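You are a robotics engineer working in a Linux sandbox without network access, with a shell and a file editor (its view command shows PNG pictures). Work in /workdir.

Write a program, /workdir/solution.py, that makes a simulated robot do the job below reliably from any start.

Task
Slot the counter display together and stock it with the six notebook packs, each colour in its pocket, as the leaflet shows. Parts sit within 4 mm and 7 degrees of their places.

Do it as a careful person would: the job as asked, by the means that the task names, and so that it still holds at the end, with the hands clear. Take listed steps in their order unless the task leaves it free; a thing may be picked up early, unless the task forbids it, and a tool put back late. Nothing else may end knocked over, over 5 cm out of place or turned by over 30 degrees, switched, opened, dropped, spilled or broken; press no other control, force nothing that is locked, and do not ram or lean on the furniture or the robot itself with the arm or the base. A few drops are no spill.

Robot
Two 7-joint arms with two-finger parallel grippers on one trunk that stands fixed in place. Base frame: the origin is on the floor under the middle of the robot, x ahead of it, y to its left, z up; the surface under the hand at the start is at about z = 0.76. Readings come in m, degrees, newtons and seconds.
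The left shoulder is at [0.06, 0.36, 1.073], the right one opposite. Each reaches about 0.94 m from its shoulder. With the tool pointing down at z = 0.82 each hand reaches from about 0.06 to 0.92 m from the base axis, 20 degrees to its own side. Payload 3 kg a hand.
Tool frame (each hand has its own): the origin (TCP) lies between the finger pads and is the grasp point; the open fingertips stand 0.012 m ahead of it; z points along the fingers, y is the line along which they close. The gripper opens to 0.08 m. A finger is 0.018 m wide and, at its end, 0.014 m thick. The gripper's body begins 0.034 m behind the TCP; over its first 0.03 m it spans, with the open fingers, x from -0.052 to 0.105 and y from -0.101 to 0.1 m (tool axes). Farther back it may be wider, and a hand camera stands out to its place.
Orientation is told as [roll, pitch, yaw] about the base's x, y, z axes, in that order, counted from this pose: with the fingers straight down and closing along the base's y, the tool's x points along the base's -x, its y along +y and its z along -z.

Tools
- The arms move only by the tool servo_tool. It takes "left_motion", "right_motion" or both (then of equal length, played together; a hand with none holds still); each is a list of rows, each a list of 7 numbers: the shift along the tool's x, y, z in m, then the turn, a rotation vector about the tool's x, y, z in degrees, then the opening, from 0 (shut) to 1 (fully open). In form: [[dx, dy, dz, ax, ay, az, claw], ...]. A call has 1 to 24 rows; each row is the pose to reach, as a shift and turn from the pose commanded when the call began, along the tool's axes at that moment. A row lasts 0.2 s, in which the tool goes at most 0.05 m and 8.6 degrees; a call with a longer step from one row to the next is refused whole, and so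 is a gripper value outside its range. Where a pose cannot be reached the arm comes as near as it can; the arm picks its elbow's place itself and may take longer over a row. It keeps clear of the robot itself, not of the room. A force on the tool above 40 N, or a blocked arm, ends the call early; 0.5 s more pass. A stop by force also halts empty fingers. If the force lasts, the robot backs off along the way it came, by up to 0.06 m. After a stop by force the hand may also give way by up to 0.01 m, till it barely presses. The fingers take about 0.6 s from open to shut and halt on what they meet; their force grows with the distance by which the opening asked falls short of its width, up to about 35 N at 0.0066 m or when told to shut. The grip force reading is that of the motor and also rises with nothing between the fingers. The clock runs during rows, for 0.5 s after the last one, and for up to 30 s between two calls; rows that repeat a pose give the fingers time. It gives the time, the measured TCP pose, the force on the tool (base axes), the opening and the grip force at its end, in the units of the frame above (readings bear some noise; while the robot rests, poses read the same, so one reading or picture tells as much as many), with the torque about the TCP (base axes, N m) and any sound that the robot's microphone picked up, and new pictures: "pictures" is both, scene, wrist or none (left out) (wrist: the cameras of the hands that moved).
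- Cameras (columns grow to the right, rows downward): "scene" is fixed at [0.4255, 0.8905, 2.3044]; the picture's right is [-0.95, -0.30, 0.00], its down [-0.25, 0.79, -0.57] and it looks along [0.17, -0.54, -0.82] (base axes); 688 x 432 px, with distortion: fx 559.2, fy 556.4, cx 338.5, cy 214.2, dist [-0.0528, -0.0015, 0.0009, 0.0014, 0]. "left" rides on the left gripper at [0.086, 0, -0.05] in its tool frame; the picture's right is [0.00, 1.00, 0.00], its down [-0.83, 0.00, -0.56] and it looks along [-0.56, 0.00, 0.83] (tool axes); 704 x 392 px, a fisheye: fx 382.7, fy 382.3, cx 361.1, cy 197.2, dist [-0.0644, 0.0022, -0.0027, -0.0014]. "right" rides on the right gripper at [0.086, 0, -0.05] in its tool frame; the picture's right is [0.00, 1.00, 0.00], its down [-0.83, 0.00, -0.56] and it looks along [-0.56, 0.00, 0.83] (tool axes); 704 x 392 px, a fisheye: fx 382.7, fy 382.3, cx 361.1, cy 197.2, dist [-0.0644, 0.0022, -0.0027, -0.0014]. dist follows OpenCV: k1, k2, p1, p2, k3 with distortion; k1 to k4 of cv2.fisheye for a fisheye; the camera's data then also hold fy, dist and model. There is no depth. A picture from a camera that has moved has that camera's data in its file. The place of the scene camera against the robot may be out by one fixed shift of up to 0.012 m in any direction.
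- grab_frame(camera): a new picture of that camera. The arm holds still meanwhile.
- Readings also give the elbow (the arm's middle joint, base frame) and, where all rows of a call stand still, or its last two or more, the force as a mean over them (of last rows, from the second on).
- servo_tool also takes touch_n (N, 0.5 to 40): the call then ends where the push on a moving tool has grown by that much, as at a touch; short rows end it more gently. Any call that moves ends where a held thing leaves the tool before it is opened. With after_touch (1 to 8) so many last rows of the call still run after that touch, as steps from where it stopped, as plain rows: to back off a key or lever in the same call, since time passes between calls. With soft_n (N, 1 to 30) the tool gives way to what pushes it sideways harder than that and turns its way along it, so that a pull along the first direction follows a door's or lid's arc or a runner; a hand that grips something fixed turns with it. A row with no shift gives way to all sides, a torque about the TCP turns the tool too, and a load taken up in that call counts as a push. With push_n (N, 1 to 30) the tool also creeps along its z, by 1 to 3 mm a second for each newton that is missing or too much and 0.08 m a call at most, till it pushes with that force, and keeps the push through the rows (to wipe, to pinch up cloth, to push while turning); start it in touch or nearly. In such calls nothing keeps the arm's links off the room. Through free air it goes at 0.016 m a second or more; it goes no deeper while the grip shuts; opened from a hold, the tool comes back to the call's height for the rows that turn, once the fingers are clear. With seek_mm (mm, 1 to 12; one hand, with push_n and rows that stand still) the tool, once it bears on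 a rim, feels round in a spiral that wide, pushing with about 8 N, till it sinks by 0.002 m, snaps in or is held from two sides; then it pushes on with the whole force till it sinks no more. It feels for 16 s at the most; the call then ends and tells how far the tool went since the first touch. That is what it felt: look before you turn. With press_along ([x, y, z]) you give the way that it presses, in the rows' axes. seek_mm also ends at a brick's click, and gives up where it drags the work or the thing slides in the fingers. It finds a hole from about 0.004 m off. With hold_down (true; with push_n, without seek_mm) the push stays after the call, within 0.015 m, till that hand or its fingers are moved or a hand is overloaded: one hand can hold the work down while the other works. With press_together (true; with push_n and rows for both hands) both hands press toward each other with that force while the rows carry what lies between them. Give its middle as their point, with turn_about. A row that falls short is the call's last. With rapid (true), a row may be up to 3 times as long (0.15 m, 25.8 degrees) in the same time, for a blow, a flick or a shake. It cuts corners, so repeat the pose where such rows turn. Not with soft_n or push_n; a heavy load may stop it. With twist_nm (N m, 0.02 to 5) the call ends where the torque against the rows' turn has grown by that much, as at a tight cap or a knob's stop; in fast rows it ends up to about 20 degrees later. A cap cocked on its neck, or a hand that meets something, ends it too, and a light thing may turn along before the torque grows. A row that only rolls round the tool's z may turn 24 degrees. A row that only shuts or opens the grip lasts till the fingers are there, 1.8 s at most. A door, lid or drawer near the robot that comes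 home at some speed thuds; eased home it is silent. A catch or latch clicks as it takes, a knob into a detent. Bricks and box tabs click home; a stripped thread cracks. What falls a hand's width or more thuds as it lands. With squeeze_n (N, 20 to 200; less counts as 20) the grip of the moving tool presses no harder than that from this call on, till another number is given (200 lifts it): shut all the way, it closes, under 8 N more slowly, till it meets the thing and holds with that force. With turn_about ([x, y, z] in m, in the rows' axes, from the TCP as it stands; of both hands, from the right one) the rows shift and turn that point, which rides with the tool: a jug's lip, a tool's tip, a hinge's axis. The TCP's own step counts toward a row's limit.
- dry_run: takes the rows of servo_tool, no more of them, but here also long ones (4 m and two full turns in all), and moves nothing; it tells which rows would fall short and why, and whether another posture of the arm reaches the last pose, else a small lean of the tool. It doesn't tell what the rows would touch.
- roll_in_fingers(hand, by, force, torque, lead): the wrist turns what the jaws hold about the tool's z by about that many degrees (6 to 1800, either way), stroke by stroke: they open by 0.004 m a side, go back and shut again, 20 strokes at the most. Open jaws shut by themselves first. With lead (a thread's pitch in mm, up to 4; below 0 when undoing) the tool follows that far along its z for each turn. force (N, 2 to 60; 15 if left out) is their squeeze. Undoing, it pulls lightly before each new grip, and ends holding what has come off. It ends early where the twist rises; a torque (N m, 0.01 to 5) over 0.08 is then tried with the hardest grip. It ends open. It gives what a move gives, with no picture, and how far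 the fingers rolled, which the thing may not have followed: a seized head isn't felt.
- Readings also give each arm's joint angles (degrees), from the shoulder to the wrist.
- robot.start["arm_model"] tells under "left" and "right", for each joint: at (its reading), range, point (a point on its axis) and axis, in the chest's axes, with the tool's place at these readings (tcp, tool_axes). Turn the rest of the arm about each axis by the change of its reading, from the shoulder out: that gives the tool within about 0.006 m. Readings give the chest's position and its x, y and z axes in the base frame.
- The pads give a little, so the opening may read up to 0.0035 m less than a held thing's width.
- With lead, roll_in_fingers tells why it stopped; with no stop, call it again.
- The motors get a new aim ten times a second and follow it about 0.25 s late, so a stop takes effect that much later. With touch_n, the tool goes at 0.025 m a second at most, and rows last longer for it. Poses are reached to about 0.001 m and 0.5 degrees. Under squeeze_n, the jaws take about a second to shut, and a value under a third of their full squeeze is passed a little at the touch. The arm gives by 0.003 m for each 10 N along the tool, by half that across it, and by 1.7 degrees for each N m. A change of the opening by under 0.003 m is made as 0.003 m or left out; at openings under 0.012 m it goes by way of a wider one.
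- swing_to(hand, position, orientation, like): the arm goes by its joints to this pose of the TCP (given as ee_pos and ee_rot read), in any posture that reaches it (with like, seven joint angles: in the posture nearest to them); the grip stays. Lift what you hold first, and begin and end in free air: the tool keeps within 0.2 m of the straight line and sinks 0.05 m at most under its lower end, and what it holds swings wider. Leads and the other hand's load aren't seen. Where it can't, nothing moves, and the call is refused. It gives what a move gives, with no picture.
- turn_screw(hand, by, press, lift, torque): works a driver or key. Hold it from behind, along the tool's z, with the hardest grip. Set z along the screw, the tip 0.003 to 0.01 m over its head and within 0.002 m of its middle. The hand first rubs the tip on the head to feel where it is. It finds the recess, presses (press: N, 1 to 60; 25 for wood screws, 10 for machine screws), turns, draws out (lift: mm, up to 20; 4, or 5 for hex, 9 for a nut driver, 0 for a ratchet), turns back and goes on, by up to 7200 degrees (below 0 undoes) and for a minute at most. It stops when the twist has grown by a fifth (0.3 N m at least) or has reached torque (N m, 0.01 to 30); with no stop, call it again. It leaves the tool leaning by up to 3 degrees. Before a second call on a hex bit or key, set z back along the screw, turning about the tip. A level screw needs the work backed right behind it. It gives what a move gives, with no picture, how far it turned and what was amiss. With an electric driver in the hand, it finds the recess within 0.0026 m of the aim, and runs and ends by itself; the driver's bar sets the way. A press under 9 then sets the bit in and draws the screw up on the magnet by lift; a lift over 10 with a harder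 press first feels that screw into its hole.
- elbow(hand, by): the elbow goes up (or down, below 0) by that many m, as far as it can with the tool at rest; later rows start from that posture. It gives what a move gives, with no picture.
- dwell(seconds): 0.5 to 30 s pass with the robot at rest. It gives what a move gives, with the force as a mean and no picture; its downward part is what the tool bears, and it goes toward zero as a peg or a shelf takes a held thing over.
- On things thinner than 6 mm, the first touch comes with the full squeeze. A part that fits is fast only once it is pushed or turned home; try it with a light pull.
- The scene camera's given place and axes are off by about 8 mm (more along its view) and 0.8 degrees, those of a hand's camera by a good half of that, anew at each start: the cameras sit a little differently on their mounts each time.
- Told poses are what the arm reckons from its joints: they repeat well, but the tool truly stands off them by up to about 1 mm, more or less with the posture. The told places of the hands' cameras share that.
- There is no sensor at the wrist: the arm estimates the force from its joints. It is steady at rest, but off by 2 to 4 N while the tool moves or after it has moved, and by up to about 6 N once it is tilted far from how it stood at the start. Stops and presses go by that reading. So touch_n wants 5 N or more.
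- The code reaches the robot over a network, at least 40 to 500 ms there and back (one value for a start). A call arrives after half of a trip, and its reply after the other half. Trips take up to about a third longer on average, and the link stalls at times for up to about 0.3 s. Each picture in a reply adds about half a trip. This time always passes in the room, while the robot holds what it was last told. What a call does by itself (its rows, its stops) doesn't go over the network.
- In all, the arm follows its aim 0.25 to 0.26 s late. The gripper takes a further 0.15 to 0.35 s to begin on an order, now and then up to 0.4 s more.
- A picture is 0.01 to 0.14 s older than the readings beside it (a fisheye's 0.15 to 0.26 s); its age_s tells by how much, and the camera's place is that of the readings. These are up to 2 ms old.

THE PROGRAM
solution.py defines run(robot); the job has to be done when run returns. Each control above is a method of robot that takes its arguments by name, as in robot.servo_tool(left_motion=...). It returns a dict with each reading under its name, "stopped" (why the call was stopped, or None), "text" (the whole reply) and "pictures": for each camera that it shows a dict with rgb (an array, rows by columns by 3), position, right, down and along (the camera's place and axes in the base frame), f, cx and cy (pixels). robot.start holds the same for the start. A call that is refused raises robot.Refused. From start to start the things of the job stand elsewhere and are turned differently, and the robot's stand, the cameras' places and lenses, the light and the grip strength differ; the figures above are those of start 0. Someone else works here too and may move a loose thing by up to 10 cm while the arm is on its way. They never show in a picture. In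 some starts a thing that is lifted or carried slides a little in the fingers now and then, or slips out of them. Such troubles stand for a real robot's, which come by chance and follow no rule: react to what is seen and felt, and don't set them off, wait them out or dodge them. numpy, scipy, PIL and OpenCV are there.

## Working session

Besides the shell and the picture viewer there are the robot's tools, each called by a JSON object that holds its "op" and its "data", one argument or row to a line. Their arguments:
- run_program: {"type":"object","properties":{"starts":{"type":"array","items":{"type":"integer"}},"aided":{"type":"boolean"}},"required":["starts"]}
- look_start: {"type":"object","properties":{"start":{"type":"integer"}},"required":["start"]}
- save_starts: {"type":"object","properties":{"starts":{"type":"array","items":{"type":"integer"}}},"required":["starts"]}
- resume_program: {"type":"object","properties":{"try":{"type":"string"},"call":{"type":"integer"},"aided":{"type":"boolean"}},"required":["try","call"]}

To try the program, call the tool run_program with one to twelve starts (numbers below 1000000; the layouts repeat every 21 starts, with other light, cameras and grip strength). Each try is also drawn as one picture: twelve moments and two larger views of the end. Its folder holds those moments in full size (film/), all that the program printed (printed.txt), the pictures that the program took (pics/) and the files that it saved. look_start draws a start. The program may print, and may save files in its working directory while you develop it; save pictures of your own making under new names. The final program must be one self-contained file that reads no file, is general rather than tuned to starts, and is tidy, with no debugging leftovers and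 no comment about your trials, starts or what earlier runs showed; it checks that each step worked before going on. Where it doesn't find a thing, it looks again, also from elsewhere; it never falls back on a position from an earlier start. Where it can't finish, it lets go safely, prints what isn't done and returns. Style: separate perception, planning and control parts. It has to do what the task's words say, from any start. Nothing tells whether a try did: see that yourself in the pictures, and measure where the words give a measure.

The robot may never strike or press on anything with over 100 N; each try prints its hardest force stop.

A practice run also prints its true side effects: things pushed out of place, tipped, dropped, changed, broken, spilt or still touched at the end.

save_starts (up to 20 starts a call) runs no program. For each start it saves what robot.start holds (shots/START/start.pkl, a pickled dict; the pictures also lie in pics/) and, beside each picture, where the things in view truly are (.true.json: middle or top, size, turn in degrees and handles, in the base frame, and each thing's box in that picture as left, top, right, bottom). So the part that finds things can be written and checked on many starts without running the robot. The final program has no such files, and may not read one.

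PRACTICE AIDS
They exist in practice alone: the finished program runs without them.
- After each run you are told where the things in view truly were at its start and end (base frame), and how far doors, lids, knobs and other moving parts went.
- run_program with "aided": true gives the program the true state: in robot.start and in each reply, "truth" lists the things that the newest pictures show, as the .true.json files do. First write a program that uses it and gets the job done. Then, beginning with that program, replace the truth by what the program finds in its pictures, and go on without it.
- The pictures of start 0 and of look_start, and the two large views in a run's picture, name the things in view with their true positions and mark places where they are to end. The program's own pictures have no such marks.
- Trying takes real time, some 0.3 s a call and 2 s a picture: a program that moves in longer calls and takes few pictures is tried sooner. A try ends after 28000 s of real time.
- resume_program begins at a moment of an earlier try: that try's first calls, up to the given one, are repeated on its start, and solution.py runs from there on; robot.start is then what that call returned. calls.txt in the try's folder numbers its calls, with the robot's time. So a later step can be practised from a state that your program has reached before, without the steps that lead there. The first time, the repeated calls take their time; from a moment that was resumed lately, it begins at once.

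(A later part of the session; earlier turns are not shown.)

View /workdir/v/a.png

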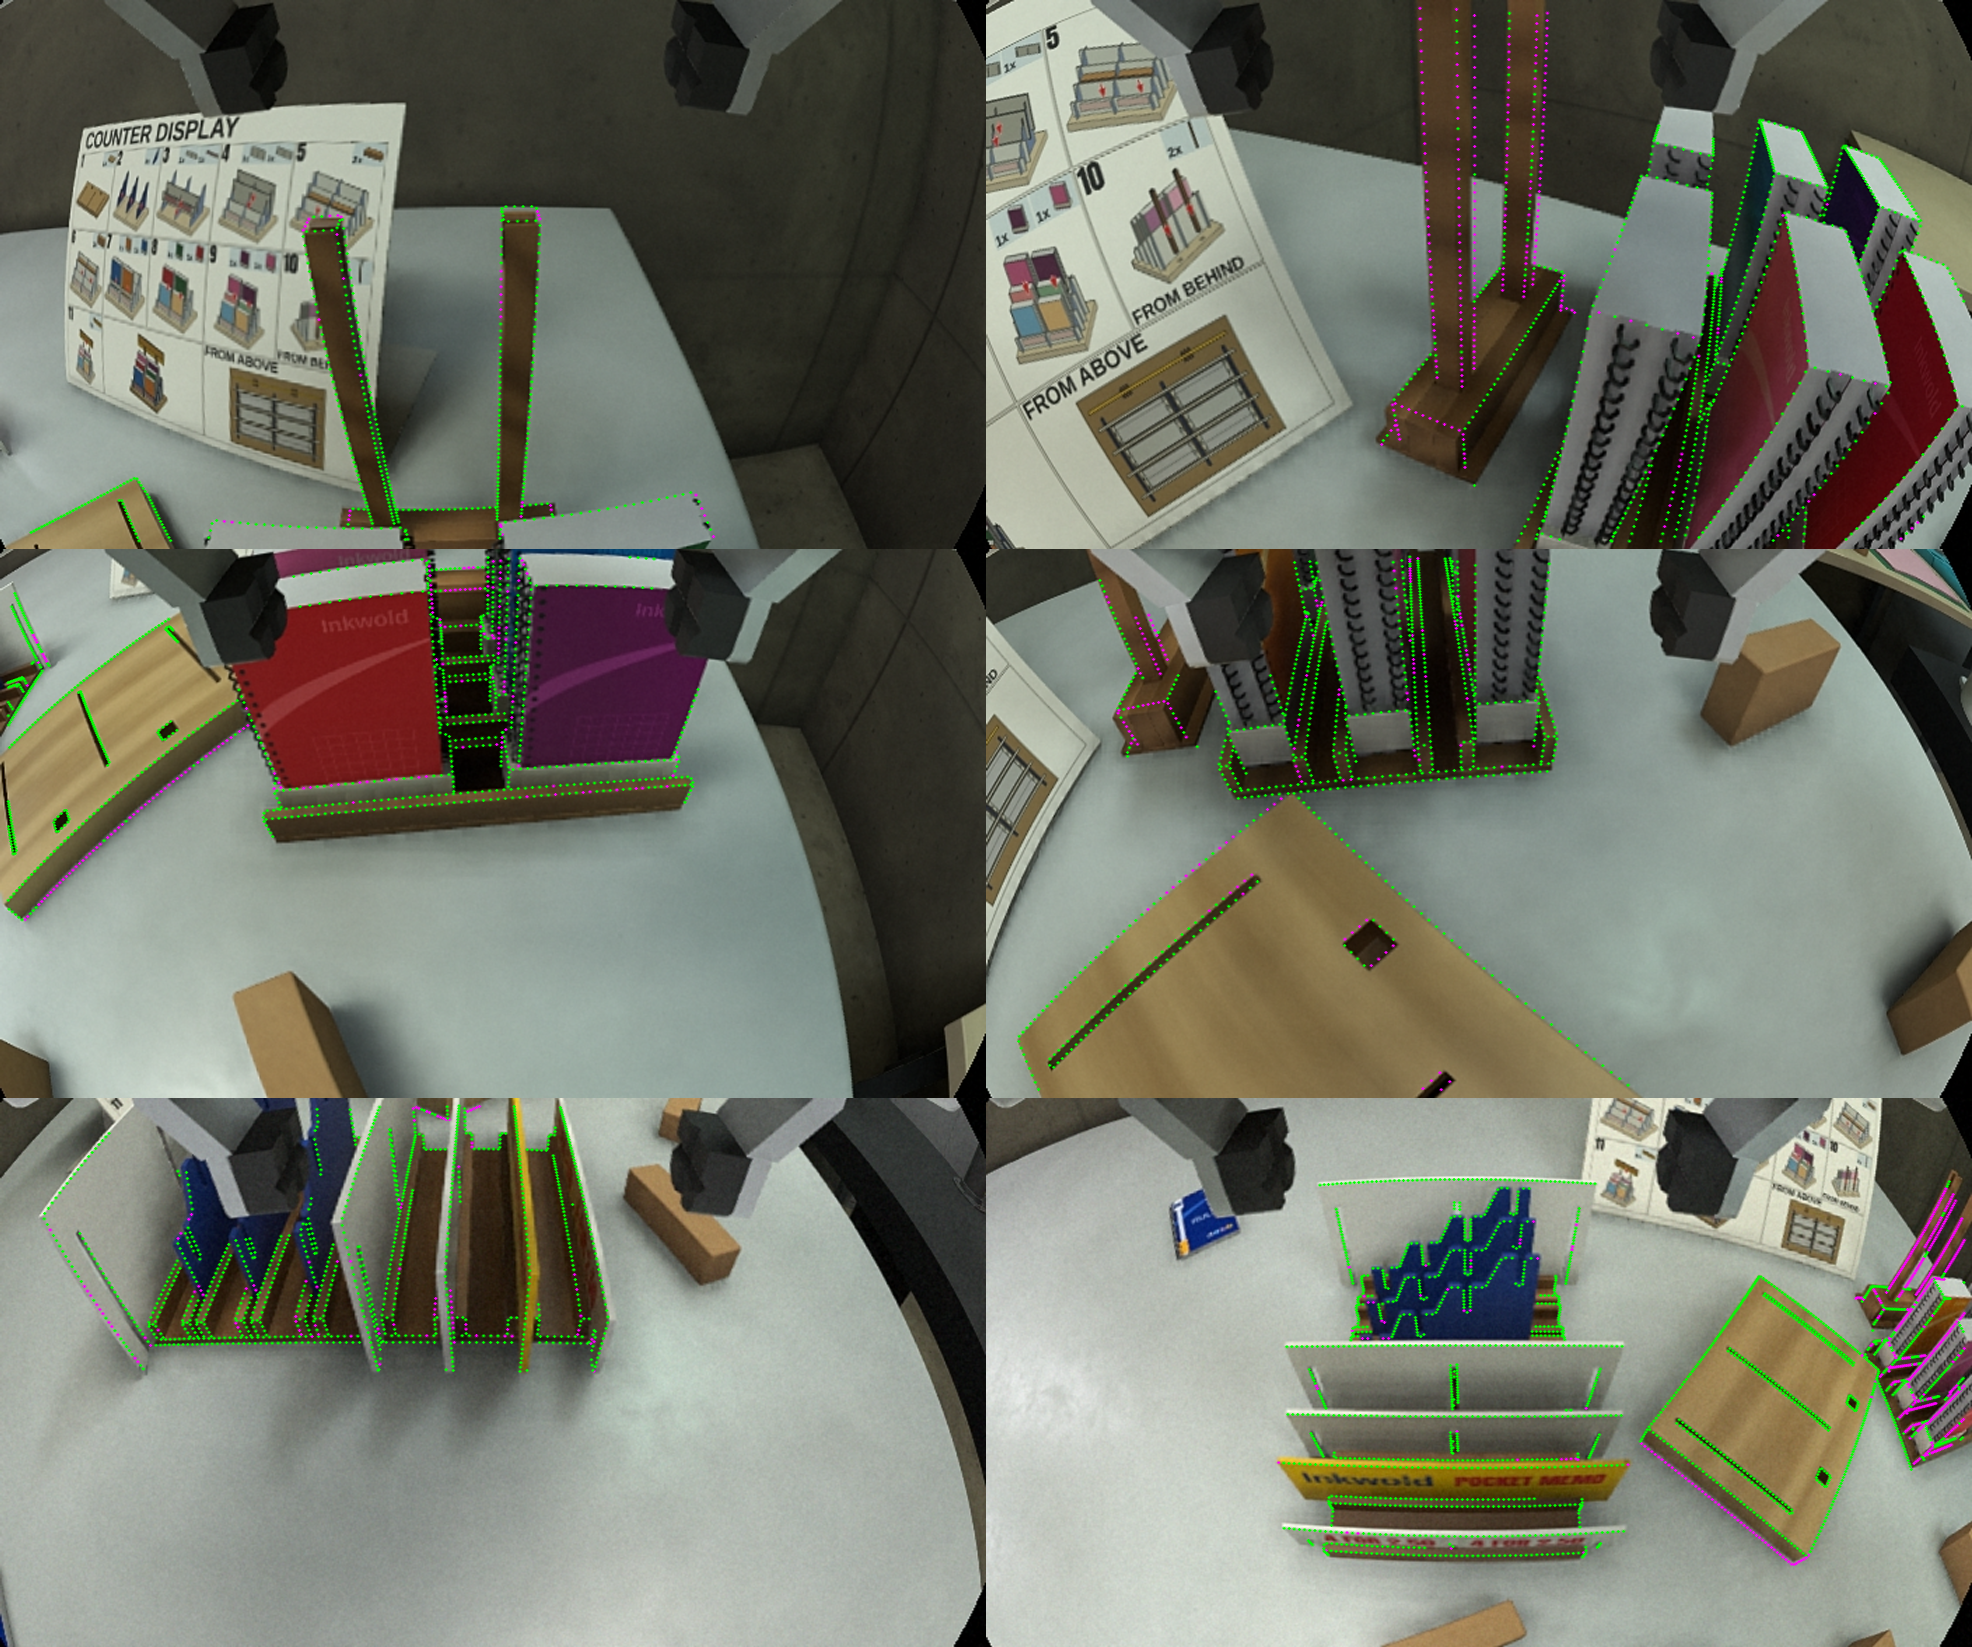

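```bash
cd /workdir; ls; ls src dev runs; cat src/a_model.py
```

```text
dev
pics
runs
shots
solution.py
src
start0
v
dev:
base.py
he0_left.npy
he0_right.npy
lib.py
m1.py
m2.py
m3.py
m4.py
m5.py
m6.py
m7.py
meas.py
mini.py
show.py
t1.py

runs:
002_start0
003_start0
004_start0
005_start0
005_start1
005_start12
005_start17
005_start4
005_start9

src:
a_model.py
b_perception.py
"""Builds the counter display and stocks it, step by step as its leaflet shows.

Parts of this file:
  MODEL       shapes of the kit, of its racks and of the hands; the leaflet's places
  PERCEPTION  finds those shapes in the hand cameras' pictures
  PLANNING    reach, clearance, routes, grasps and the building site
  CONTROL     moves the arms and the fingers
  JOB         the leaflet's steps, each one checked before the next
"""
import itertools

import cv2
import numpy as np
from scipy.optimize import linear_sum_assignment
from scipy.spatial.transform import Rotation

# ======================================================================================
# MODEL
# A thing's frame: origin in the middle of its foot, x to the right, y to the back, z up.
# Lengths are in m and angles in degrees.
# ======================================================================================

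TABLE_Z = 0.76
HANDS = ("left", "right")
EX, EY, EZ = np.eye(3)


def pose(position=(0, 0, 0), yaw=0.0, pitch=0.0, roll=0.0):
    matrix = np.eye(4)
    matrix[:3, :3] = Rotation.from_euler("xyz", [roll, pitch, yaw], degrees=True).as_matrix()
    matrix[:3, 3] = position
    return matrix


def step_pose(step):
    """The pose(s) of a shift and a rotation vector, given as six numbers."""
    step = np.asarray(step, float)
    matrix = np.zeros(step.shape[:-1] + (4, 4))
    matrix[..., :3, :3] = Rotation.from_rotvec(step[..., 3:], degrees=True).as_matrix()
    matrix[..., :3, 3] = step[..., :3]
    matrix[..., 3, 3] = 1
    return matrix


def pose_step(matrix):
    return np.r_[matrix[:3, 3], Rotation.from_matrix(matrix[:3, :3]).as_rotvec(degrees=True)]


def inverse(matrix):
    result = np.eye(4)
    result[:3, :3] = matrix[:3, :3].T
    result[:3, 3] = -matrix[:3, :3].T @ matrix[:3, 3]
    return result


def apply(matrix, points):
    return np.asarray(points) @ matrix[:3, :3].T + matrix[:3, 3]


def shifted(matrix, shift):
    result = matrix.copy()
    result[:3, 3] += shift
    return result


def blend(start, end, share):
    return start @ step_pose(pose_step(inverse(start) @ end) * share)


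def gap_between(first, second):
    """Distance and angle between two poses."""
    step = pose_step(inverse(first) @ second)
    return np.linalg.norm(step[:3]), np.linalg.norm(step[3:])


def yaw_of(matrix):
    return np.degrees(np.arctan2(matrix[1, 0], matrix[0, 0]))


def wrap(angle, period=360.0):
    return (angle + period / 2) % period - period / 2


def unit(vector):
    vector = np.asarray(vector, float)
    return vector / np.maximum(np.linalg.norm(vector, axis=-1, keepdims=True), 1e-12)


class Shape:
    """Boxes that fill a thing, and points along its edges with the two faces that meet there."""

    SPACING = 0.004

    def __init__(self):
        self.lows, self.highs = np.zeros((0, 3)), np.zeros((0, 3))
        self.edges = np.zeros((0, 6, 3))  # point, direction, then normal and breadth of each face

    @property
    def size(self):
        return self.highs.max(0) - self.lows.min(0)

    @property
    def middle(self):
        return (self.highs.max(0) + self.lows.min(0)) / 2

    def fill(self, low, high):
        self.lows, self.highs = np.vstack([self.lows, low]), np.vstack([self.highs, high])
        return self

    def edge(self, start, end, *faces):
        start, end = np.asarray(start, float), np.asarray(end, float)
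        count = max(1, round(np.linalg.norm(end - start) / self.SPACING))
        rows = np.tile([start, unit(end - start), *faces], (count, 1, 1))
        rows[:, 0] += np.outer((np.arange(count) + 0.5) / count, end - start)
        self.edges = np.concatenate([self.edges, rows])

    def box(self, low, high, along=(0, 1, 2), foot=True):
        """A box with its edges along the given axes."""
        ends, size, axes = np.array([low, high], float), np.subtract(high, low), np.eye(3)
        for axis in along:
            a, b = [i for i in range(3) if i != axis]
            for i, j in itertools.product((0, 1), repeat=2):
                if b == 2 and j == 0 and not foot:
                    continue
                start = ends[0].copy()
                start[a], start[b] = ends[i, a], ends[j, b]
                out_a, out_b = axes[a] * (2 * i - 1), axes[b] * (2 * j - 1)
                self.edge(start, start + axes[axis] * size[axis],
                          out_a, -out_b * size[b], out_b, -out_a * size[a])
        return self.fill(low, high)

    def block(self, x, y, top, bottom=0.0, at=(0, 0), **options):
        return self.box([at[0] - x / 2, at[1] - y / 2, bottom],
                        [at[0] + x / 2, at[1] + y / 2, top], **options)

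    def recess(self, at, x, y, top, depth):
        """The rim of a slot or hole in a top face."""
        for out, half, run in ((EX, x / 2, EY * y / 2), (EY, y / 2, EX * x / 2)):
            for side in (-1, 1):
                middle = np.array([*at, top]) + side * half * out
                self.edge(middle - run, middle + run, EZ, side * out * 0.015, -side * out, -EZ * depth)

    def plate(self, outline, thickness):
        """A flat part in the x-z plane; the outline runs anticlockwise."""
        corners = np.array([[x, 0, z] for x, z in outline])
        sides = np.roll(corners, -1, 0) - corners
        outs, half = unit(np.cross(sides, EY)), EY * thickness / 2
        for i, (corner, side, out) in enumerate(zip(corners, sides, outs)):
            if np.linalg.norm(side) > 0.003:
                for face in (-1, 1):
                    self.edge(corner + face * half, corner + side + face * half,
                              face * EY, -out * 0.02, out, -face * 2 * half)
            if unit(sides[i - 1]) @ out > 0.3:
                self.edge(corner - half, corner + half, out, side, outs[i - 1], -sides[i - 1])
        return self


PLATE = 0.004                                   # thickness of panels and boards
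PLINTH_TOP, SLOT_DEPTH = 0.026, 0.018
SLOT_X, SLOT_Y = (-0.11, 0.0, 0.11), -0.0105
HOLE_X, HOLE_Y = (-0.055, 0.055), 0.0745
NOTCH_AT = (-0.0567, -0.0189, 0.0189, 0.0567)   # along a panel, from its low end
BOARD_HEIGHT = {"price board": 0.045, "low board": 0.075, "high board": 0.105, "tall board": 0.135}
POST_LENGTH, POST_SLOT = 0.256, 0.022
RACK_FLOOR = 0.006


def plinth_shape():
    shape = Shape().block(0.27, 0.193, PLINTH_TOP)
    for x in SLOT_X:
        shape.recess((x, SLOT_Y), 0.0046, 0.1412, PLINTH_TOP, SLOT_DEPTH)
    for x in HOLE_X:
        shape.recess((x, HOLE_Y), 0.0148, 0.0148, PLINTH_TOP, SLOT_DEPTH)
    return shape


def panel_shape():
    shape, flat, notch, bevel, t = Shape(), 0.0133, 0.0024, 0.0018, PLATE / 2
    outline = [(-0.07, bevel), (-0.07 + bevel, 0), (0.07 - bevel, 0), (0.07, bevel)]
    for at, height in reversed(list(zip(NOTCH_AT, BOARD_HEIGHT.values()))):
        top = height + SLOT_DEPTH
        outline += [(at + flat, top), (at + notch + bevel, top), (at + notch, top - bevel),
                    (at + notch, top - 0.028), (at - notch, top - 0.028), (at - notch, top - bevel),
                    (at - notch - bevel, top), (at - flat, top)]
        shape.fill([at - flat, -t, 0], [at - notch, t, top])
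        shape.fill([at - notch, -t, 0], [at + notch, t, top - 0.028])
        shape.fill([at + notch, -t, 0], [at + flat, t, top])
        if at < NOTCH_AT[-1]:
            shape.fill([at + flat, -t, 0], [at + flat + 0.0056, t, top + 0.007])
            shape.fill([at + flat + 0.0056, -t, 0], [at + flat + 0.0112, t, top + 0.022])
    return shape.plate(outline, PLATE)


def board_shape(height, slots=SLOT_X):
    shape, slot, bevel, t, deep = Shape(), 0.0024, 0.0018, PLATE / 2, height - 0.0275
    outline, left = [(-0.125, height), (-0.125, 0)], -0.125
    for x in slots:
        outline += [(x - slot - bevel, 0), (x - slot, bevel), (x - slot, deep),
                    (x + slot, deep), (x + slot, bevel), (x + slot + bevel, 0)]
        shape.fill([left, -t, 0], [x - slot, t, height])
        shape.fill([x - slot, -t, deep], [x + slot, t, height])
        left = x + slot
    shape.fill([left, -t, 0], [0.125, t, height])
    return shape.plate(outline + [(0.125, 0), (0.125, height)], PLATE)


def pack_shape():
    tray = Shape().block(0.1, 0.03, 0.034)
    return tray.block(0.09, 0.029, 0.147, 0.034, foot=False)


def board_rack_shape():
    shape = Shape().block(0.2, 0.297, RACK_FLOOR, along=(1,))
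    for row, side in itertools.product(range(8), (-1, 1)):
        shape.block(0.2, 0.006, 0.022, RACK_FLOOR, (0, -0.14 + 0.04 * row + side * 0.0055), foot=False)
    return shape


def pack_rack_shape():
    shape = Shape().block(0.252, 0.166, RACK_FLOOR, along=(1,))
    for y, side in itertools.product((-0.06, 0, 0.06), (-1, 1)):
        shape.block(0.252, 0.006, 0.026, RACK_FLOOR, (0, y + side * 0.02), foot=False)
    return shape


SHAPES = {
    "plinth": plinth_shape(),
    "panel": panel_shape(),
    **{name: board_shape(height) for name, height in BOARD_HEIGHT.items()},
    "header": board_shape(0.075, ()),
    "low riser": Shape().block(0.101, 0.03, 0.03),
    "tall riser": Shape().block(0.101, 0.03, 0.06),
    "pack": pack_shape(),
    "post": Shape().block(0.014, 0.014, POST_LENGTH),
    "board rack": board_rack_shape(),
    "pack rack": pack_rack_shape(),
    "post stand": Shape().block(0.152, 0.057, 0.003, foot=False).block(0.14, 0.04, 0.037, 0.003, foot=False),
}

# Colours as (red - green, blue - green) over the sum, after balancing on the table.
COLOURS = {
    "white": (0.0, -0.01), "wood": (0.11, -0.11), "yellow": (0.12, -0.38), "navy": (-0.10, 0.30),
    "red": (0.52, 0.0), "pink": (0.28, 0.12), "purple": (0.32, 0.23), "blue": (-0.28, 0.29),
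    "green": (-0.42, -0.33), "orange": (0.30, -0.29),
}
KIND_COLOUR = {"panel": "navy", "header": "yellow", "pack": "white", **dict.fromkeys(BOARD_HEIGHT, "white")}

# The leaflet's pockets, by rows from the front, each as (left, right).
POCKETS = (("blue", "orange"), ("red", "green"), ("pink", "purple"))
POCKET_FLOOR = (0.0, 0.03, 0.06)

# What the racks hold, and where.
BOARD_RACK = [(kind, pose((-0.009 * (kind == "panel"), -0.14 + 0.04 * row, RACK_FLOOR)))
              for row, kind in enumerate(("price board", "header", "low board", "high board",
                                          "panel", "panel", "panel", "tall board"))]
PACK_RACK = [("pack", pose((x, y, RACK_FLOOR))) for y in (-0.06, 0, 0.06) for x in (-0.065, 0.065)]
POST_STAND = [("post", pose((x, 0, RACK_FLOOR))) for x in (-0.039, 0.039)]


def panel_place(x):
    return pose((x, SLOT_Y, PLINTH_TOP - SLOT_DEPTH), yaw=90)


def board_place(kind):
    return pose((0, SLOT_Y + NOTCH_AT[list(BOARD_HEIGHT).index(kind)], PLINTH_TOP))


def pocket_place(row, side, height=0.0):
    y = SLOT_Y + (NOTCH_AT[row] + NOTCH_AT[row + 1]) / 2
    return pose(((-0.055, 0.055)[side], y, PLINTH_TOP + height))


def post_place(x):
    return pose((x, HOLE_Y, PLINTH_TOP - SLOT_DEPTH))


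HEADER_PLACE = pose((0, HOLE_Y, PLINTH_TOP - SLOT_DEPTH + POST_LENGTH - POST_SLOT))


class Body:
    """A thing in the room, where it is believed to be."""

    def __init__(self, kind, place, shape=None):
        self.kind, self.pose = kind, place
        self.shape = shape or SHAPES[kind]
        self.colour = KIND_COLOUR.get(kind, "wood")
        self.name = kind

    @property
    def middle(self):
        return apply(self.pose, self.shape.middle)


FULL_OPENING, FINGER_TIP = 0.08, 0.012


def finger_shape(opening):
    shape = Shape()
    for side in (-1, 1):
        for x, inner, outer, z0, z1 in ((0.009, 0, 0.014, -0.009, FINGER_TIP),
                                        (0.0105, 0.002, 0.021, -0.02, -0.009),
                                        (0.012, 0.004, 0.028, -0.034, -0.02)):
            y0, y1 = sorted((side * (opening / 2 + inner), side * (opening / 2 + outer)))
            shape.fill([-x, y0, z0], [x, y1, z1])
    return shape


PALM = (Shape()
        .fill([-0.021, -0.102, -0.05], [0.021, 0.102, -0.034])
        .fill([-0.032, -0.104, -0.105], [0.032, 0.104, -0.05])
        .fill([-0.053, -0.04, -0.075], [-0.028, 0.04, -0.034])
        .fill([0.03, -0.015, -0.1], [0.07, 0.015, -0.055])
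        .fill([0.065, -0.025, -0.075], [0.106, 0.025, -0.034])
        .fill([-0.05, -0.05, -0.28], [0.05, 0.05, -0.105]))
```

```bash
cd /workdir; cat src/b_perception.py; cat dev/lib.py; cat dev/mini.py
```

```text
# ======================================================================================
# PERCEPTION
# ======================================================================================

class View:
    """One picture of a hand's fisheye camera, with that camera's place."""

    BINS = 8

    def __init__(self, picture, hand, mount, tools, openings):
        self.hand, self.rgb = hand, np.asarray(picture["rgb"])
        axes = np.array([picture["right"], picture["down"], picture["along"]], float).T
        self.told = np.eye(4)
        self.told[:3, :3] = Rotation.from_matrix(axes).as_matrix()
        self.told[:3, 3] = picture["position"]
        self.pose = self.told @ mount
        self.focus = np.array([picture["f"], picture.get("fy", picture["f"])], np.float32)
        self.centre = np.array([picture["cx"], picture["cy"]], np.float32)
        self.dist = [float(k) for k in picture["dist"][:4]]
        self.limit = np.array(self.rgb.shape[1::-1]) - 1
        self.hands = [Body("fingers", tools[h], finger_shape(openings[h])) for h in HANDS]
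        self.hands += [Body("palm", tools[h], PALM) for h in HANDS if h != hand]
        self.image = np.sqrt(cv2.GaussianBlur(self.rgb.astype(np.float32), (0, 0), 0.7) + 12) * 20
        self.maps = {}

    def project(self, points):
        return self.project_local(apply(inverse(self.pose), points))

    def project_local(self, local):
        radius = np.hypot(local[..., 0], local[..., 1]) + 1e-9
        angle = np.minimum(np.arctan2(radius, local[..., 2]), 1.4)
        a, (k1, k2, k3, k4) = angle * angle, self.dist
        scale = angle * (1 + a * (k1 + a * (k2 + a * (k3 + a * k4)))) / radius
        return local[..., :2] * scale[..., None] * self.focus + self.centre

    def shows(self, pixels, border=5):
        inside = np.all((pixels >= border) & (pixels <= self.limit - border), axis=-1)
        return inside & (np.linalg.norm(pixels - self.centre, axis=-1) < 0.97 * self.focus[0])

    def read(self, image, pixels):
        """The image's values at the nearest pixels; nothing outside of it."""
        at = np.clip(pixels + 0.5, 0, self.limit).astype(np.int32)
        return image[at[..., 1], at[..., 0]]

    def chroma(self):
        if "chroma" not in self.maps:
            smooth = cv2.GaussianBlur(self.rgb.astype(np.float32), (0, 0), 1.0) + 2
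            sample = smooth[::6, ::6].reshape(-1, 3)
            tint = np.abs(sample / sample.mean(1, keepdims=True) - 1).max(1)
            grey = sample[(tint < 0.13) & (sample[:, 1] > 70)]
            white = np.median(grey, 0) if len(grey) > 100 else np.array([175.0, 180.0, 172.0])
            red, green, blue = cv2.split(smooth / white.astype(np.float32))
            total = red + green + blue
            self.maps["chroma"] = ((red - green) / total, (blue - green) / total, total / 3)
        return self.maps["chroma"]

    def colour_map(self, colour, blur=0.0):
        """How much each pixel has that colour, from 0 to 1."""
        if (colour, blur) not in self.maps:
            if blur:
                result = cv2.GaussianBlur(self.colour_map(colour), (0, 0), blur)
            else:
                a, b, light = self.chroma()
                if colour == "cover":
                    result = np.max([self.colour_map(c) for row in POCKETS for c in row], axis=0)
                else:
                    a0, b0 = COLOURS[colour]
                    width = 0.045 + 0.2 * np.hypot(a0, b0)
                    result = 1 / (1 + (((a - a0) ** 2 + (b - b0) ** 2) / np.float32(width ** 2)) ** 3)
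                    floor = {"white": 0.3, "wood": 0.12}.get(colour, 0.04)
                    result *= np.clip(light / floor - 0.5, 0, 1)
                result[[0, -1]], result[:, [0, -1]] = 0, 0
            self.maps[colour, blur] = result
        return self.maps[colour, blur]

    def edge_maps(self, blur=0.0):
        """For each direction across an edge, how much of such an edge each pixel shows."""
        if ("edges", blur) not in self.maps:
            if blur:
                size = 2 * int(blur) + 1
                result = [cv2.GaussianBlur(cv2.dilate(m, np.ones((size, size))), (0, 0), blur * 0.7)
                          for m in self.edge_maps()]
            else:
                gx, gy = (cv2.Sobel(self.image, cv2.CV_32F, *d, scale=0.125) for d in ((1, 0), (0, 1)))
                xx, xy, yy = (cv2.GaussianBlur((p * q).sum(2), (0, 0), 0.7)
                              for p, q in ((gx, gx), (gx, gy), (gy, gy)))
                result = []
                for angle in np.arange(self.BINS) * 2 * np.pi / self.BINS:
                    across = (xx - yy) * np.float32(np.cos(angle)) + xy * np.float32(2 * np.sin(angle))
                    across = np.sqrt(np.maximum(across - 0.4 * (xx + yy), 0))
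                    result.append(across / (across + 5))
            result = np.array(result)
            result[:, [0, -1]], result[:, :, [0, -1]] = 0, 0
            self.maps["edges", blur] = result
        return self.maps["edges", blur]


def hidden(eye, points, body, margin):
    """Which points lie behind the body, grown by the margin, as seen from the eye."""
    to_local = inverse(body.pose)
    start = apply(to_local, eye)
    ray = apply(to_local, points) - start
    ray = 1 / np.where(np.abs(ray) < 1e-9, 1e-9, ray)

    def crossed(lows, highs, rays):
        one, two = (lows - margin - start) * rays[:, None], (highs + margin - start) * rays[:, None]
        enter, leave = np.minimum(one, two).max(2), np.maximum(one, two).min(2)
        return ((enter < leave) & (enter < 1) & (leave > 0)).any(1)

    lows, highs = body.shape.lows, body.shape.highs
    result = crossed(lows.min(0)[None], highs.max(0)[None], ray)
    if len(lows) > 1 and result.any():
        result[result] = crossed(lows, highs, ray[result])
    return result


def in_sight(view, points, others, own=None):
    keep = view.shows(view.project(points))
    for body in [*view.hands, *others]:
        if keep.any():
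            margin = -0.0003 if body is own else 0.002 if body in view.hands else 0.0007
            keep[keep] = ~hidden(view.pose[:3, 3], points[keep], body, margin)
    return keep


class Outline:
    """The points on a body's edges that a view should show."""

    def __init__(self, view, body, scene, most=400):
        self.view, self.body = view, body
        edges = body.shape.edges
        eye = apply(inverse(body.pose), view.pose[:3, 3])
        facing = np.einsum("nkj,nj->nk", edges[:, (2, 4)], eye - edges[:, 0]) > 0
        edges, facing = edges[facing.any(1)], facing[facing.any(1)]
        keep = in_sight(view, apply(body.pose, edges[:, 0]), {*scene, body}, body)
        edges, facing = edges[keep], facing[keep]
        pixels, along, *across = (view.project(apply(body.pose, edges[:, 0] + offset)) for offset in
                                  (0, edges[:, 1] * 1e-3, edges[:, 3] * 0.1, edges[:, 5] * 0.1))
        normals = unit(along - pixels)[:, ::-1] * (1, -1)
        breadth = np.stack([((p - pixels) * normals).sum(1) * 10 for p in across], 1)
        rim = ~facing.all(1)
        inward = np.where(facing[:, 0], breadth[:, 0], breadth[:, 1])
        normals[inward > 0] *= -1
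        keep = (rim | (np.abs(breadth).min(1) > 3.5)) & (np.linalg.norm(along - pixels, axis=1) > 0.25)
        keep = np.flatnonzero(keep)
        if len(keep) > most:
            keep = keep[np.linspace(0, len(keep) - 1, most).astype(int)]
        self.local, self.normals, self.rim = edges[keep, 0], normals[keep], rim[keep]

    def __len__(self):
        return len(self.local)

    @property
    def points(self):
        return apply(self.body.pose, self.local)

    def match(self, reach):
        """Looks across the edge for it: the pixels found, and how clear each is."""
        view, normals = self.view, self.normals
        pixels = view.project(self.points)
        offsets = np.arange(-reach - 1, reach + 1.01, 0.5)
        line = pixels[:, None] + offsets[:, None] * normals[:, None]
        profile = 0
        for side in (-1.5, 0, 1.5):
            at = (line + side * normals[:, None, ::-1] * (1, -1)).astype(np.float32)
            profile = profile + cv2.remap(view.image, at[..., 0], at[..., 1], cv2.INTER_CUBIC,
                                          borderMode=cv2.BORDER_REPLICATE) / 3
        slope = np.linalg.norm(profile[:, 2:] - profile[:, :-2], axis=2)
        before, at, after = slope[:, :-2], slope[:, 1:-1], slope[:, 2:]
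        offsets, line = offsets[2:-2], line[:, 2:-2]
        merit = np.where((at >= before) & (at > after), at / (at + 10), 0)
        merit = merit * np.exp(-(offsets / reach) ** 2)
        if self.body.colour != "white":
            colour, out = view.colour_map(self.body.colour), 2 * normals[:, None]
            contrast = view.read(colour, line - out) - view.read(colour, line + out)
            merit = merit * np.where(self.rim[:, None], 1 + 0.8 * contrast, 1)
        pick = np.arange(len(self)), merit.argmax(1)
        bend = np.minimum(before[pick] - 2 * at[pick] + after[pick], -1e-6)
        offset = offsets[pick[1]] + np.clip(0.25 * (before[pick] - after[pick]) / bend, -0.5, 0.5)
        clear = np.where(merit[pick] > 0, np.clip((at[pick] - 2.5) / 7, 0, 1), 0)
        return pixels + offset[:, None] * normals, clear


def outlines(views, bodies, scene, most=400):
    found = (Outline(view, body, scene, most) for view in views for body in bodies)
    return [outline for outline in found if len(outline)]


def support(views, bodies, scene):
    """The share of the expected edge points that the pictures bear out, and their number."""
    good = total = 0
    for outline in outlines(views, bodies, scene):
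        found, clear = outline.match(2.5)
        miss = np.linalg.norm(found - outline.view.project(outline.points), axis=1)
        good, total = good + np.sum((miss < 1.3) & (clear > 0.15)), total + len(outline)
    return good / max(total, 1), total


def move_bodies(bodies, motion):
    for body in bodies:
        body.pose = motion @ body.pose


def search(views, bodies, scene, frame, spans, budget=4000, finest=1.5):
    """Moves the bodies as one, within +-spans along and about the frame's axes, to where
    edges and colours fit best. Returns the score of that fit."""
    lines = outlines(views, bodies, scene, max(30, 240 // len(bodies)))
    if sum(map(len, lines)) < 10:
        return 0.0
    spans, to_frame = np.asarray(spans, float), inverse(frame)
    axes = np.flatnonzero(spans)

    def pixels_of(line, steps):
        to_camera = (inverse(line.view.pose) @ frame @ step_pose(steps) @ to_frame).astype(np.float32)
        local = line.points.astype(np.float32) @ to_camera[:, :3, :3].transpose(0, 2, 1)
        return line.view.project_local(local + to_camera[:, None, :3, 3])

    def score(steps, grain):
        total, blur = np.zeros(len(steps)), grain / 2 if grain > 2 else 0.0
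        for line in lines:
            view, pixels = line.view, pixels_of(line, steps)
            bins = np.rint(np.arctan2(line.normals[:, 1], line.normals[:, 0]) / np.pi * View.BINS)
            at = np.clip(pixels + 0.5, 0, view.limit).astype(np.int32)
            total += view.edge_maps(blur)[bins.astype(int) % View.BINS, at[..., 1], at[..., 0]].sum(1)
            if line.body.colour != "white" or line.body.kind == "pack":
                name = "cover" if line.body.kind == "pack" else line.body.colour
                colour, out = view.colour_map(name, blur), max(2, 0.7 * grain) * line.normals[line.rim]
                inside = view.read(colour, pixels[:, line.rim] - out)
                outside = view.read(colour, pixels[:, line.rim] + out)
                total += (inside - 0.7 * outside).sum(1) * (0.3 if name == "cover" else 0.8)
        return total / sum(map(len, lines))

    probe = np.vstack([np.zeros(6), np.diag(spans * 0.01)[axes]])
    moved = np.concatenate([((p[1:] - p[0]) * line.normals).sum(2) for line in lines
                            for p in [pixels_of(line, probe)]], axis=1)
    range_px = np.percentile(np.abs(moved), 85, axis=1) * 100
    grain = finest
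    while np.prod(2 * np.ceil(range_px / grain) + 1) > budget:
        grain *= 2
    counts = np.maximum(np.ceil(range_px / grain), 1).astype(int)
    stride = spans[axes] / counts

    def grid(ranges):
        steps = np.zeros((int(np.prod([len(r) for r in ranges])), 6))
        steps[:, axes] = np.array(list(itertools.product(*ranges))) * stride
        return steps

    steps = grid([range(-n, n + 1) for n in counts])
    while True:
        scores = score(steps, grain)
        best = np.argsort(-scores)[:24]
        if grain <= finest:
            break
        grain, stride = grain / 2, stride / 2
        steps = (steps[best, None] + grid([(-1, 0, 1)] * len(axes))).reshape(-1, 6)
        steps = np.unique(steps.round(7), axis=0)
    move_bodies(bodies, frame @ step_pose(steps[best[0]]) @ to_frame)
    return float(scores[best[0]])


class Freedom:
    """Six unknowns of a fit: bodies move together in a frame, or views each in their own.
    The spread says how far along and about each axis they are expected to move."""

    def __init__(self, members, spread, frame=None):
        self.members, self.frame, self.moved = list(members), frame, np.zeros(6)
        self.spread = np.maximum(np.asarray(spread, float), [1e-6] * 3 + [1e-4] * 3)

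    def slopes(self, line, points, gradient):
        """How the points' distances across their edges change with the six unknowns."""
        if line.body in self.members:
            frame, sign = self.frame, 1
        elif line.view in self.members:
            frame, sign = line.view.pose, -1
        else:
            return np.zeros((len(points), 6))
        turning = np.cross(points - frame[:3, 3], gradient) * np.pi / 180
        return sign * np.hstack([gradient @ frame[:3, :3], turning @ frame[:3, :3]])

    def move(self, step):
        self.moved += step
        if self.frame is None:
            for view in self.members:
                view.pose = view.pose @ step_pose(step)
        else:
            move_bodies(self.members, self.frame @ step_pose(step) @ inverse(self.frame))
            self.frame = self.frame @ step_pose(step)


def refine(views, bodies, scene, freedoms, reaches=(4, 2.5, 2)):
    """Robust least squares on the distances between expected and seen edges.
    Returns the spread that is left in each freedom's unknowns."""
    spread = np.concatenate([freedom.spread for freedom in freedoms])
    normal = np.eye(len(spread))
    for reach in reaches:
        lines = outlines(views, bodies, scene)
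        matches = [line.match(reach) for line in lines]
        for _ in range(3):
            normal = np.eye(len(spread))
            pull = -np.concatenate([freedom.moved for freedom in freedoms]) / spread
            for line, (found, clear) in zip(lines, matches):
                points = line.points
                pixels = line.view.project(points + np.vstack([np.zeros(3), np.eye(3) * 1e-5])[:, None])
                gradient = ((pixels[1:] - pixels[0]) * line.normals).sum(2).T * 1e5
                miss = ((found - pixels[0]) * line.normals).sum(1)
                slopes = np.hstack([f.slopes(line, points, gradient) for f in freedoms]) * spread
                weight = clear / (1 + (miss / (0.3 * reach)) ** 2)
                normal += slopes.T @ (slopes * weight[:, None])
                pull += slopes.T @ (weight * miss)
            step = np.linalg.solve(normal, pull) * spread
            for freedom, part in zip(freedoms, step.reshape(-1, 6)):
                freedom.move(part)
    return (np.sqrt(np.diag(np.linalg.inv(normal))) * spread).reshape(-1, 6)


def on_table(bodies, shift=0.02, turn=10.0):
    """The freedom of bodies that stand on the table with the first of them."""
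    return Freedom(bodies, [shift, shift, 0, 0, 0, turn], bodies[0].pose)


def unsteady(views, shift=0.0005, turn=0.1):
    """The freedoms of cameras that truly stand a little off their told places."""
    return [Freedom([view], [shift] * 3 + [turn] * 3) for view in views]


def colour_peaks(views, colour, height, blur, region, scene=(), most=6):
    """Places in the region (x0, x1, y0, y1) where the views show that colour at that height."""
    cell = 0.005
    x, y = np.meshgrid(np.arange(*region[:2], cell), np.arange(*region[2:], cell), indexing="ij")
    points = np.stack([x, y, np.full_like(x, height)], -1).reshape(-1, 3)
    total, count = np.zeros(len(points)), np.zeros(len(points))
    for view in views:
        seen = in_sight(view, points, scene)
        total += seen * view.read(view.colour_map(colour), view.project(points))
        count += seen
    level = cv2.GaussianBlur((total / np.maximum(count, 1)).reshape(x.shape), (0, 0), blur / cell)
    peaks = []
    while len(peaks) < most and level.max() > 0.2:
        at = np.unravel_index(level.argmax(), level.shape)
        peaks.append(np.array([x[at], y[at]]))
        level[np.hypot(x - x[at], y - y[at]) < 2.5 * blur] = 0
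    return peaks


def hunt(views, bodies, scene, starts, shift, turn):
    """Tries the first body, with the others on it, near each start pose and leaves it at the best."""
    def search_from(start, spans, **options):
        move_bodies(bodies, start @ inverse(bodies[0].pose))
        frame = pose(bodies[0].middle)
        return search(views, bodies, [*scene, *bodies], frame, spans, **options), bodies[0].pose

    rough = [search_from(start, [shift, shift, 0, 0, 0, turn], budget=700, finest=6.0) for start in starts]
    rough.sort(key=lambda result: -result[0])
    fine = [search_from(start, [0.008, 0.008, 0, 0, 0, 5], budget=700) for _, start in rough[:3]]
    if not fine:
        return 0.0
    score, best = max(fine, key=lambda result: result[0])
    move_bodies(bodies, best @ inverse(bodies[0].pose))
    return score
import sys, pickle, time, glob
import numpy as np
np.set_printoptions(precision=4,suppress=True,linewidth=200)
src=''.join(open(f).read() for f in sorted(glob.glob('/workdir/src/[a-e]_*.py')))
exec(compile(src,'solution','exec'))
def mkview(p,mount=np.eye(4)):
    T=np.eye(4); T[:3,3],T[:3,:3]=p['ee']; far=pose((0,0,5))
    h=p['hand']; o='left' if h=='right' else 'right'
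    return View(p,h,mount,{h:T,o:far},{h:p['width'],o:0.08})
def overlay(view,bodies,scene,sc=2,crop=None,match=True):
    im=cv2.resize(np.ascontiguousarray(view.rgb[:,:,::-1]),None,fx=sc,fy=sc,interpolation=cv2.INTER_CUBIC)
    for l in outlines([view],bodies,scene,2000):
        px=view.project(l.points); f,c=l.match(2.5); ok=(np.linalg.norm(f-px,axis=1)<1.3)&(c>.15)
        for (u,v),o in zip(px,ok):
            cv2.circle(im,(int(((u+.5)*sc-.5)*16),int(((v+.5)*sc-.5)*16)),14,(0,255,0) if o else (255,0,255),-1,cv2.LINE_AA,4)
    return np.ascontiguousarray(im[::-1,::-1])
def mosaic(ims,nc,fn='/workdir/v/a.png'):
    ims=list(ims)
    while len(ims)%nc: ims.append(ims[0]*0)
    cv2.imwrite(fn,np.vstack([np.hstack(ims[i:i+nc]) for i in range(0,len(ims),nc)]))
def loaded(kind,contents,place):
    return [Body(kind,place)]+[Body(k,place@p) for k,p in contents]
import numpy as np, cv2, pickle
from scipy.spatial.transform import Rotation as Rot
np.set_printoptions(precision=4,suppress=True,linewidth=200)
R0=np.diag([-1.,1,-1])
def rpy2R(rpy): return Rot.from_euler('xyz',rpy,degrees=True).as_matrix()@R0
class Bot:
    def __init__(s,robot):
        s.r=robot; s.last=robot.start; s.shots={}
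        s.open={h:s.last[h+'_gripper_width']/0.08 for h in ('left','right')}
        s.cmd={h:s.pose(h) for h in ('left','right')}
    def pose(s,h): return np.array(s.last[h+'_ee_pos']),rpy2R(s.last[h+'_ee_rot'])
    def move(s,h,p=None,R=None,op=None,step=0.045,astep=8,hold=0,quiet=False,**kw):
        p0,Rr=s.cmd[h]
        p=p0 if p is None else np.array(p,float); R=Rr if R is None else R
        if op is not None: s.open[h]=op
        for _ in range(4):
            p0,Rr=s.cmd[h]
            d=Rr.T@(p-p0); rv=Rot.from_matrix(Rr.T@R).as_rotvec(degrees=True)
            n=max(1,int(np.ceil(max(np.linalg.norm(d)/step,np.linalg.norm(rv)/astep))))
            fr=[min(1,(i+1)/n) for i in range(min(n+hold,24))]
            rows=[[*(d*f),*(rv*f),min(1,s.open[h])] for f in fr]
            s.last=s.r.servo_tool(**{h+'_motion':[[float(x) for x in r] for r in rows]},**kw)
            s.cmd[h]=(p0+Rr@d*fr[-1],Rr@Rot.from_rotvec(rv*fr[-1],degrees=True).as_matrix())
            if s.last['stopped']: print('STOP',s.last['stopped']); s.cmd[h]=s.pose(h); break
            if n<=24: break
        p0,Rr=s.pose(h)
        if np.linalg.norm(p0-s.cmd[h][0])>0.005 or 'push_n' in kw: s.cmd[h]=s.pose(h)
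        if not quiet: print(h,'at',p0,s.last[h+'_ee_rot'],'err',np.round((p-p0)*1000,1),np.round(Rot.from_matrix(R@Rr.T).as_rotvec(degrees=True),1),'F',s.last[h+'_contact_force'],'w',s.last[h+'_gripper_width'],s.last[h+'_gripper_force'],'t',s.last['time_s'])
        return s.last
    def shot(s,h,name):
        r=s.r.grab_frame(camera=h); p=dict(r['pictures'][h]); s.shots[name]=p
        if h!='scene': p.update(hand=h,ee=s.pose(h),width=s.last[h+'_gripper_width'],q=s.last[h+'_joint angles'])
        return p
    def save(s,fn='shots.pkl'): pickle.dump(s.shots,open(fn,'wb'))
```

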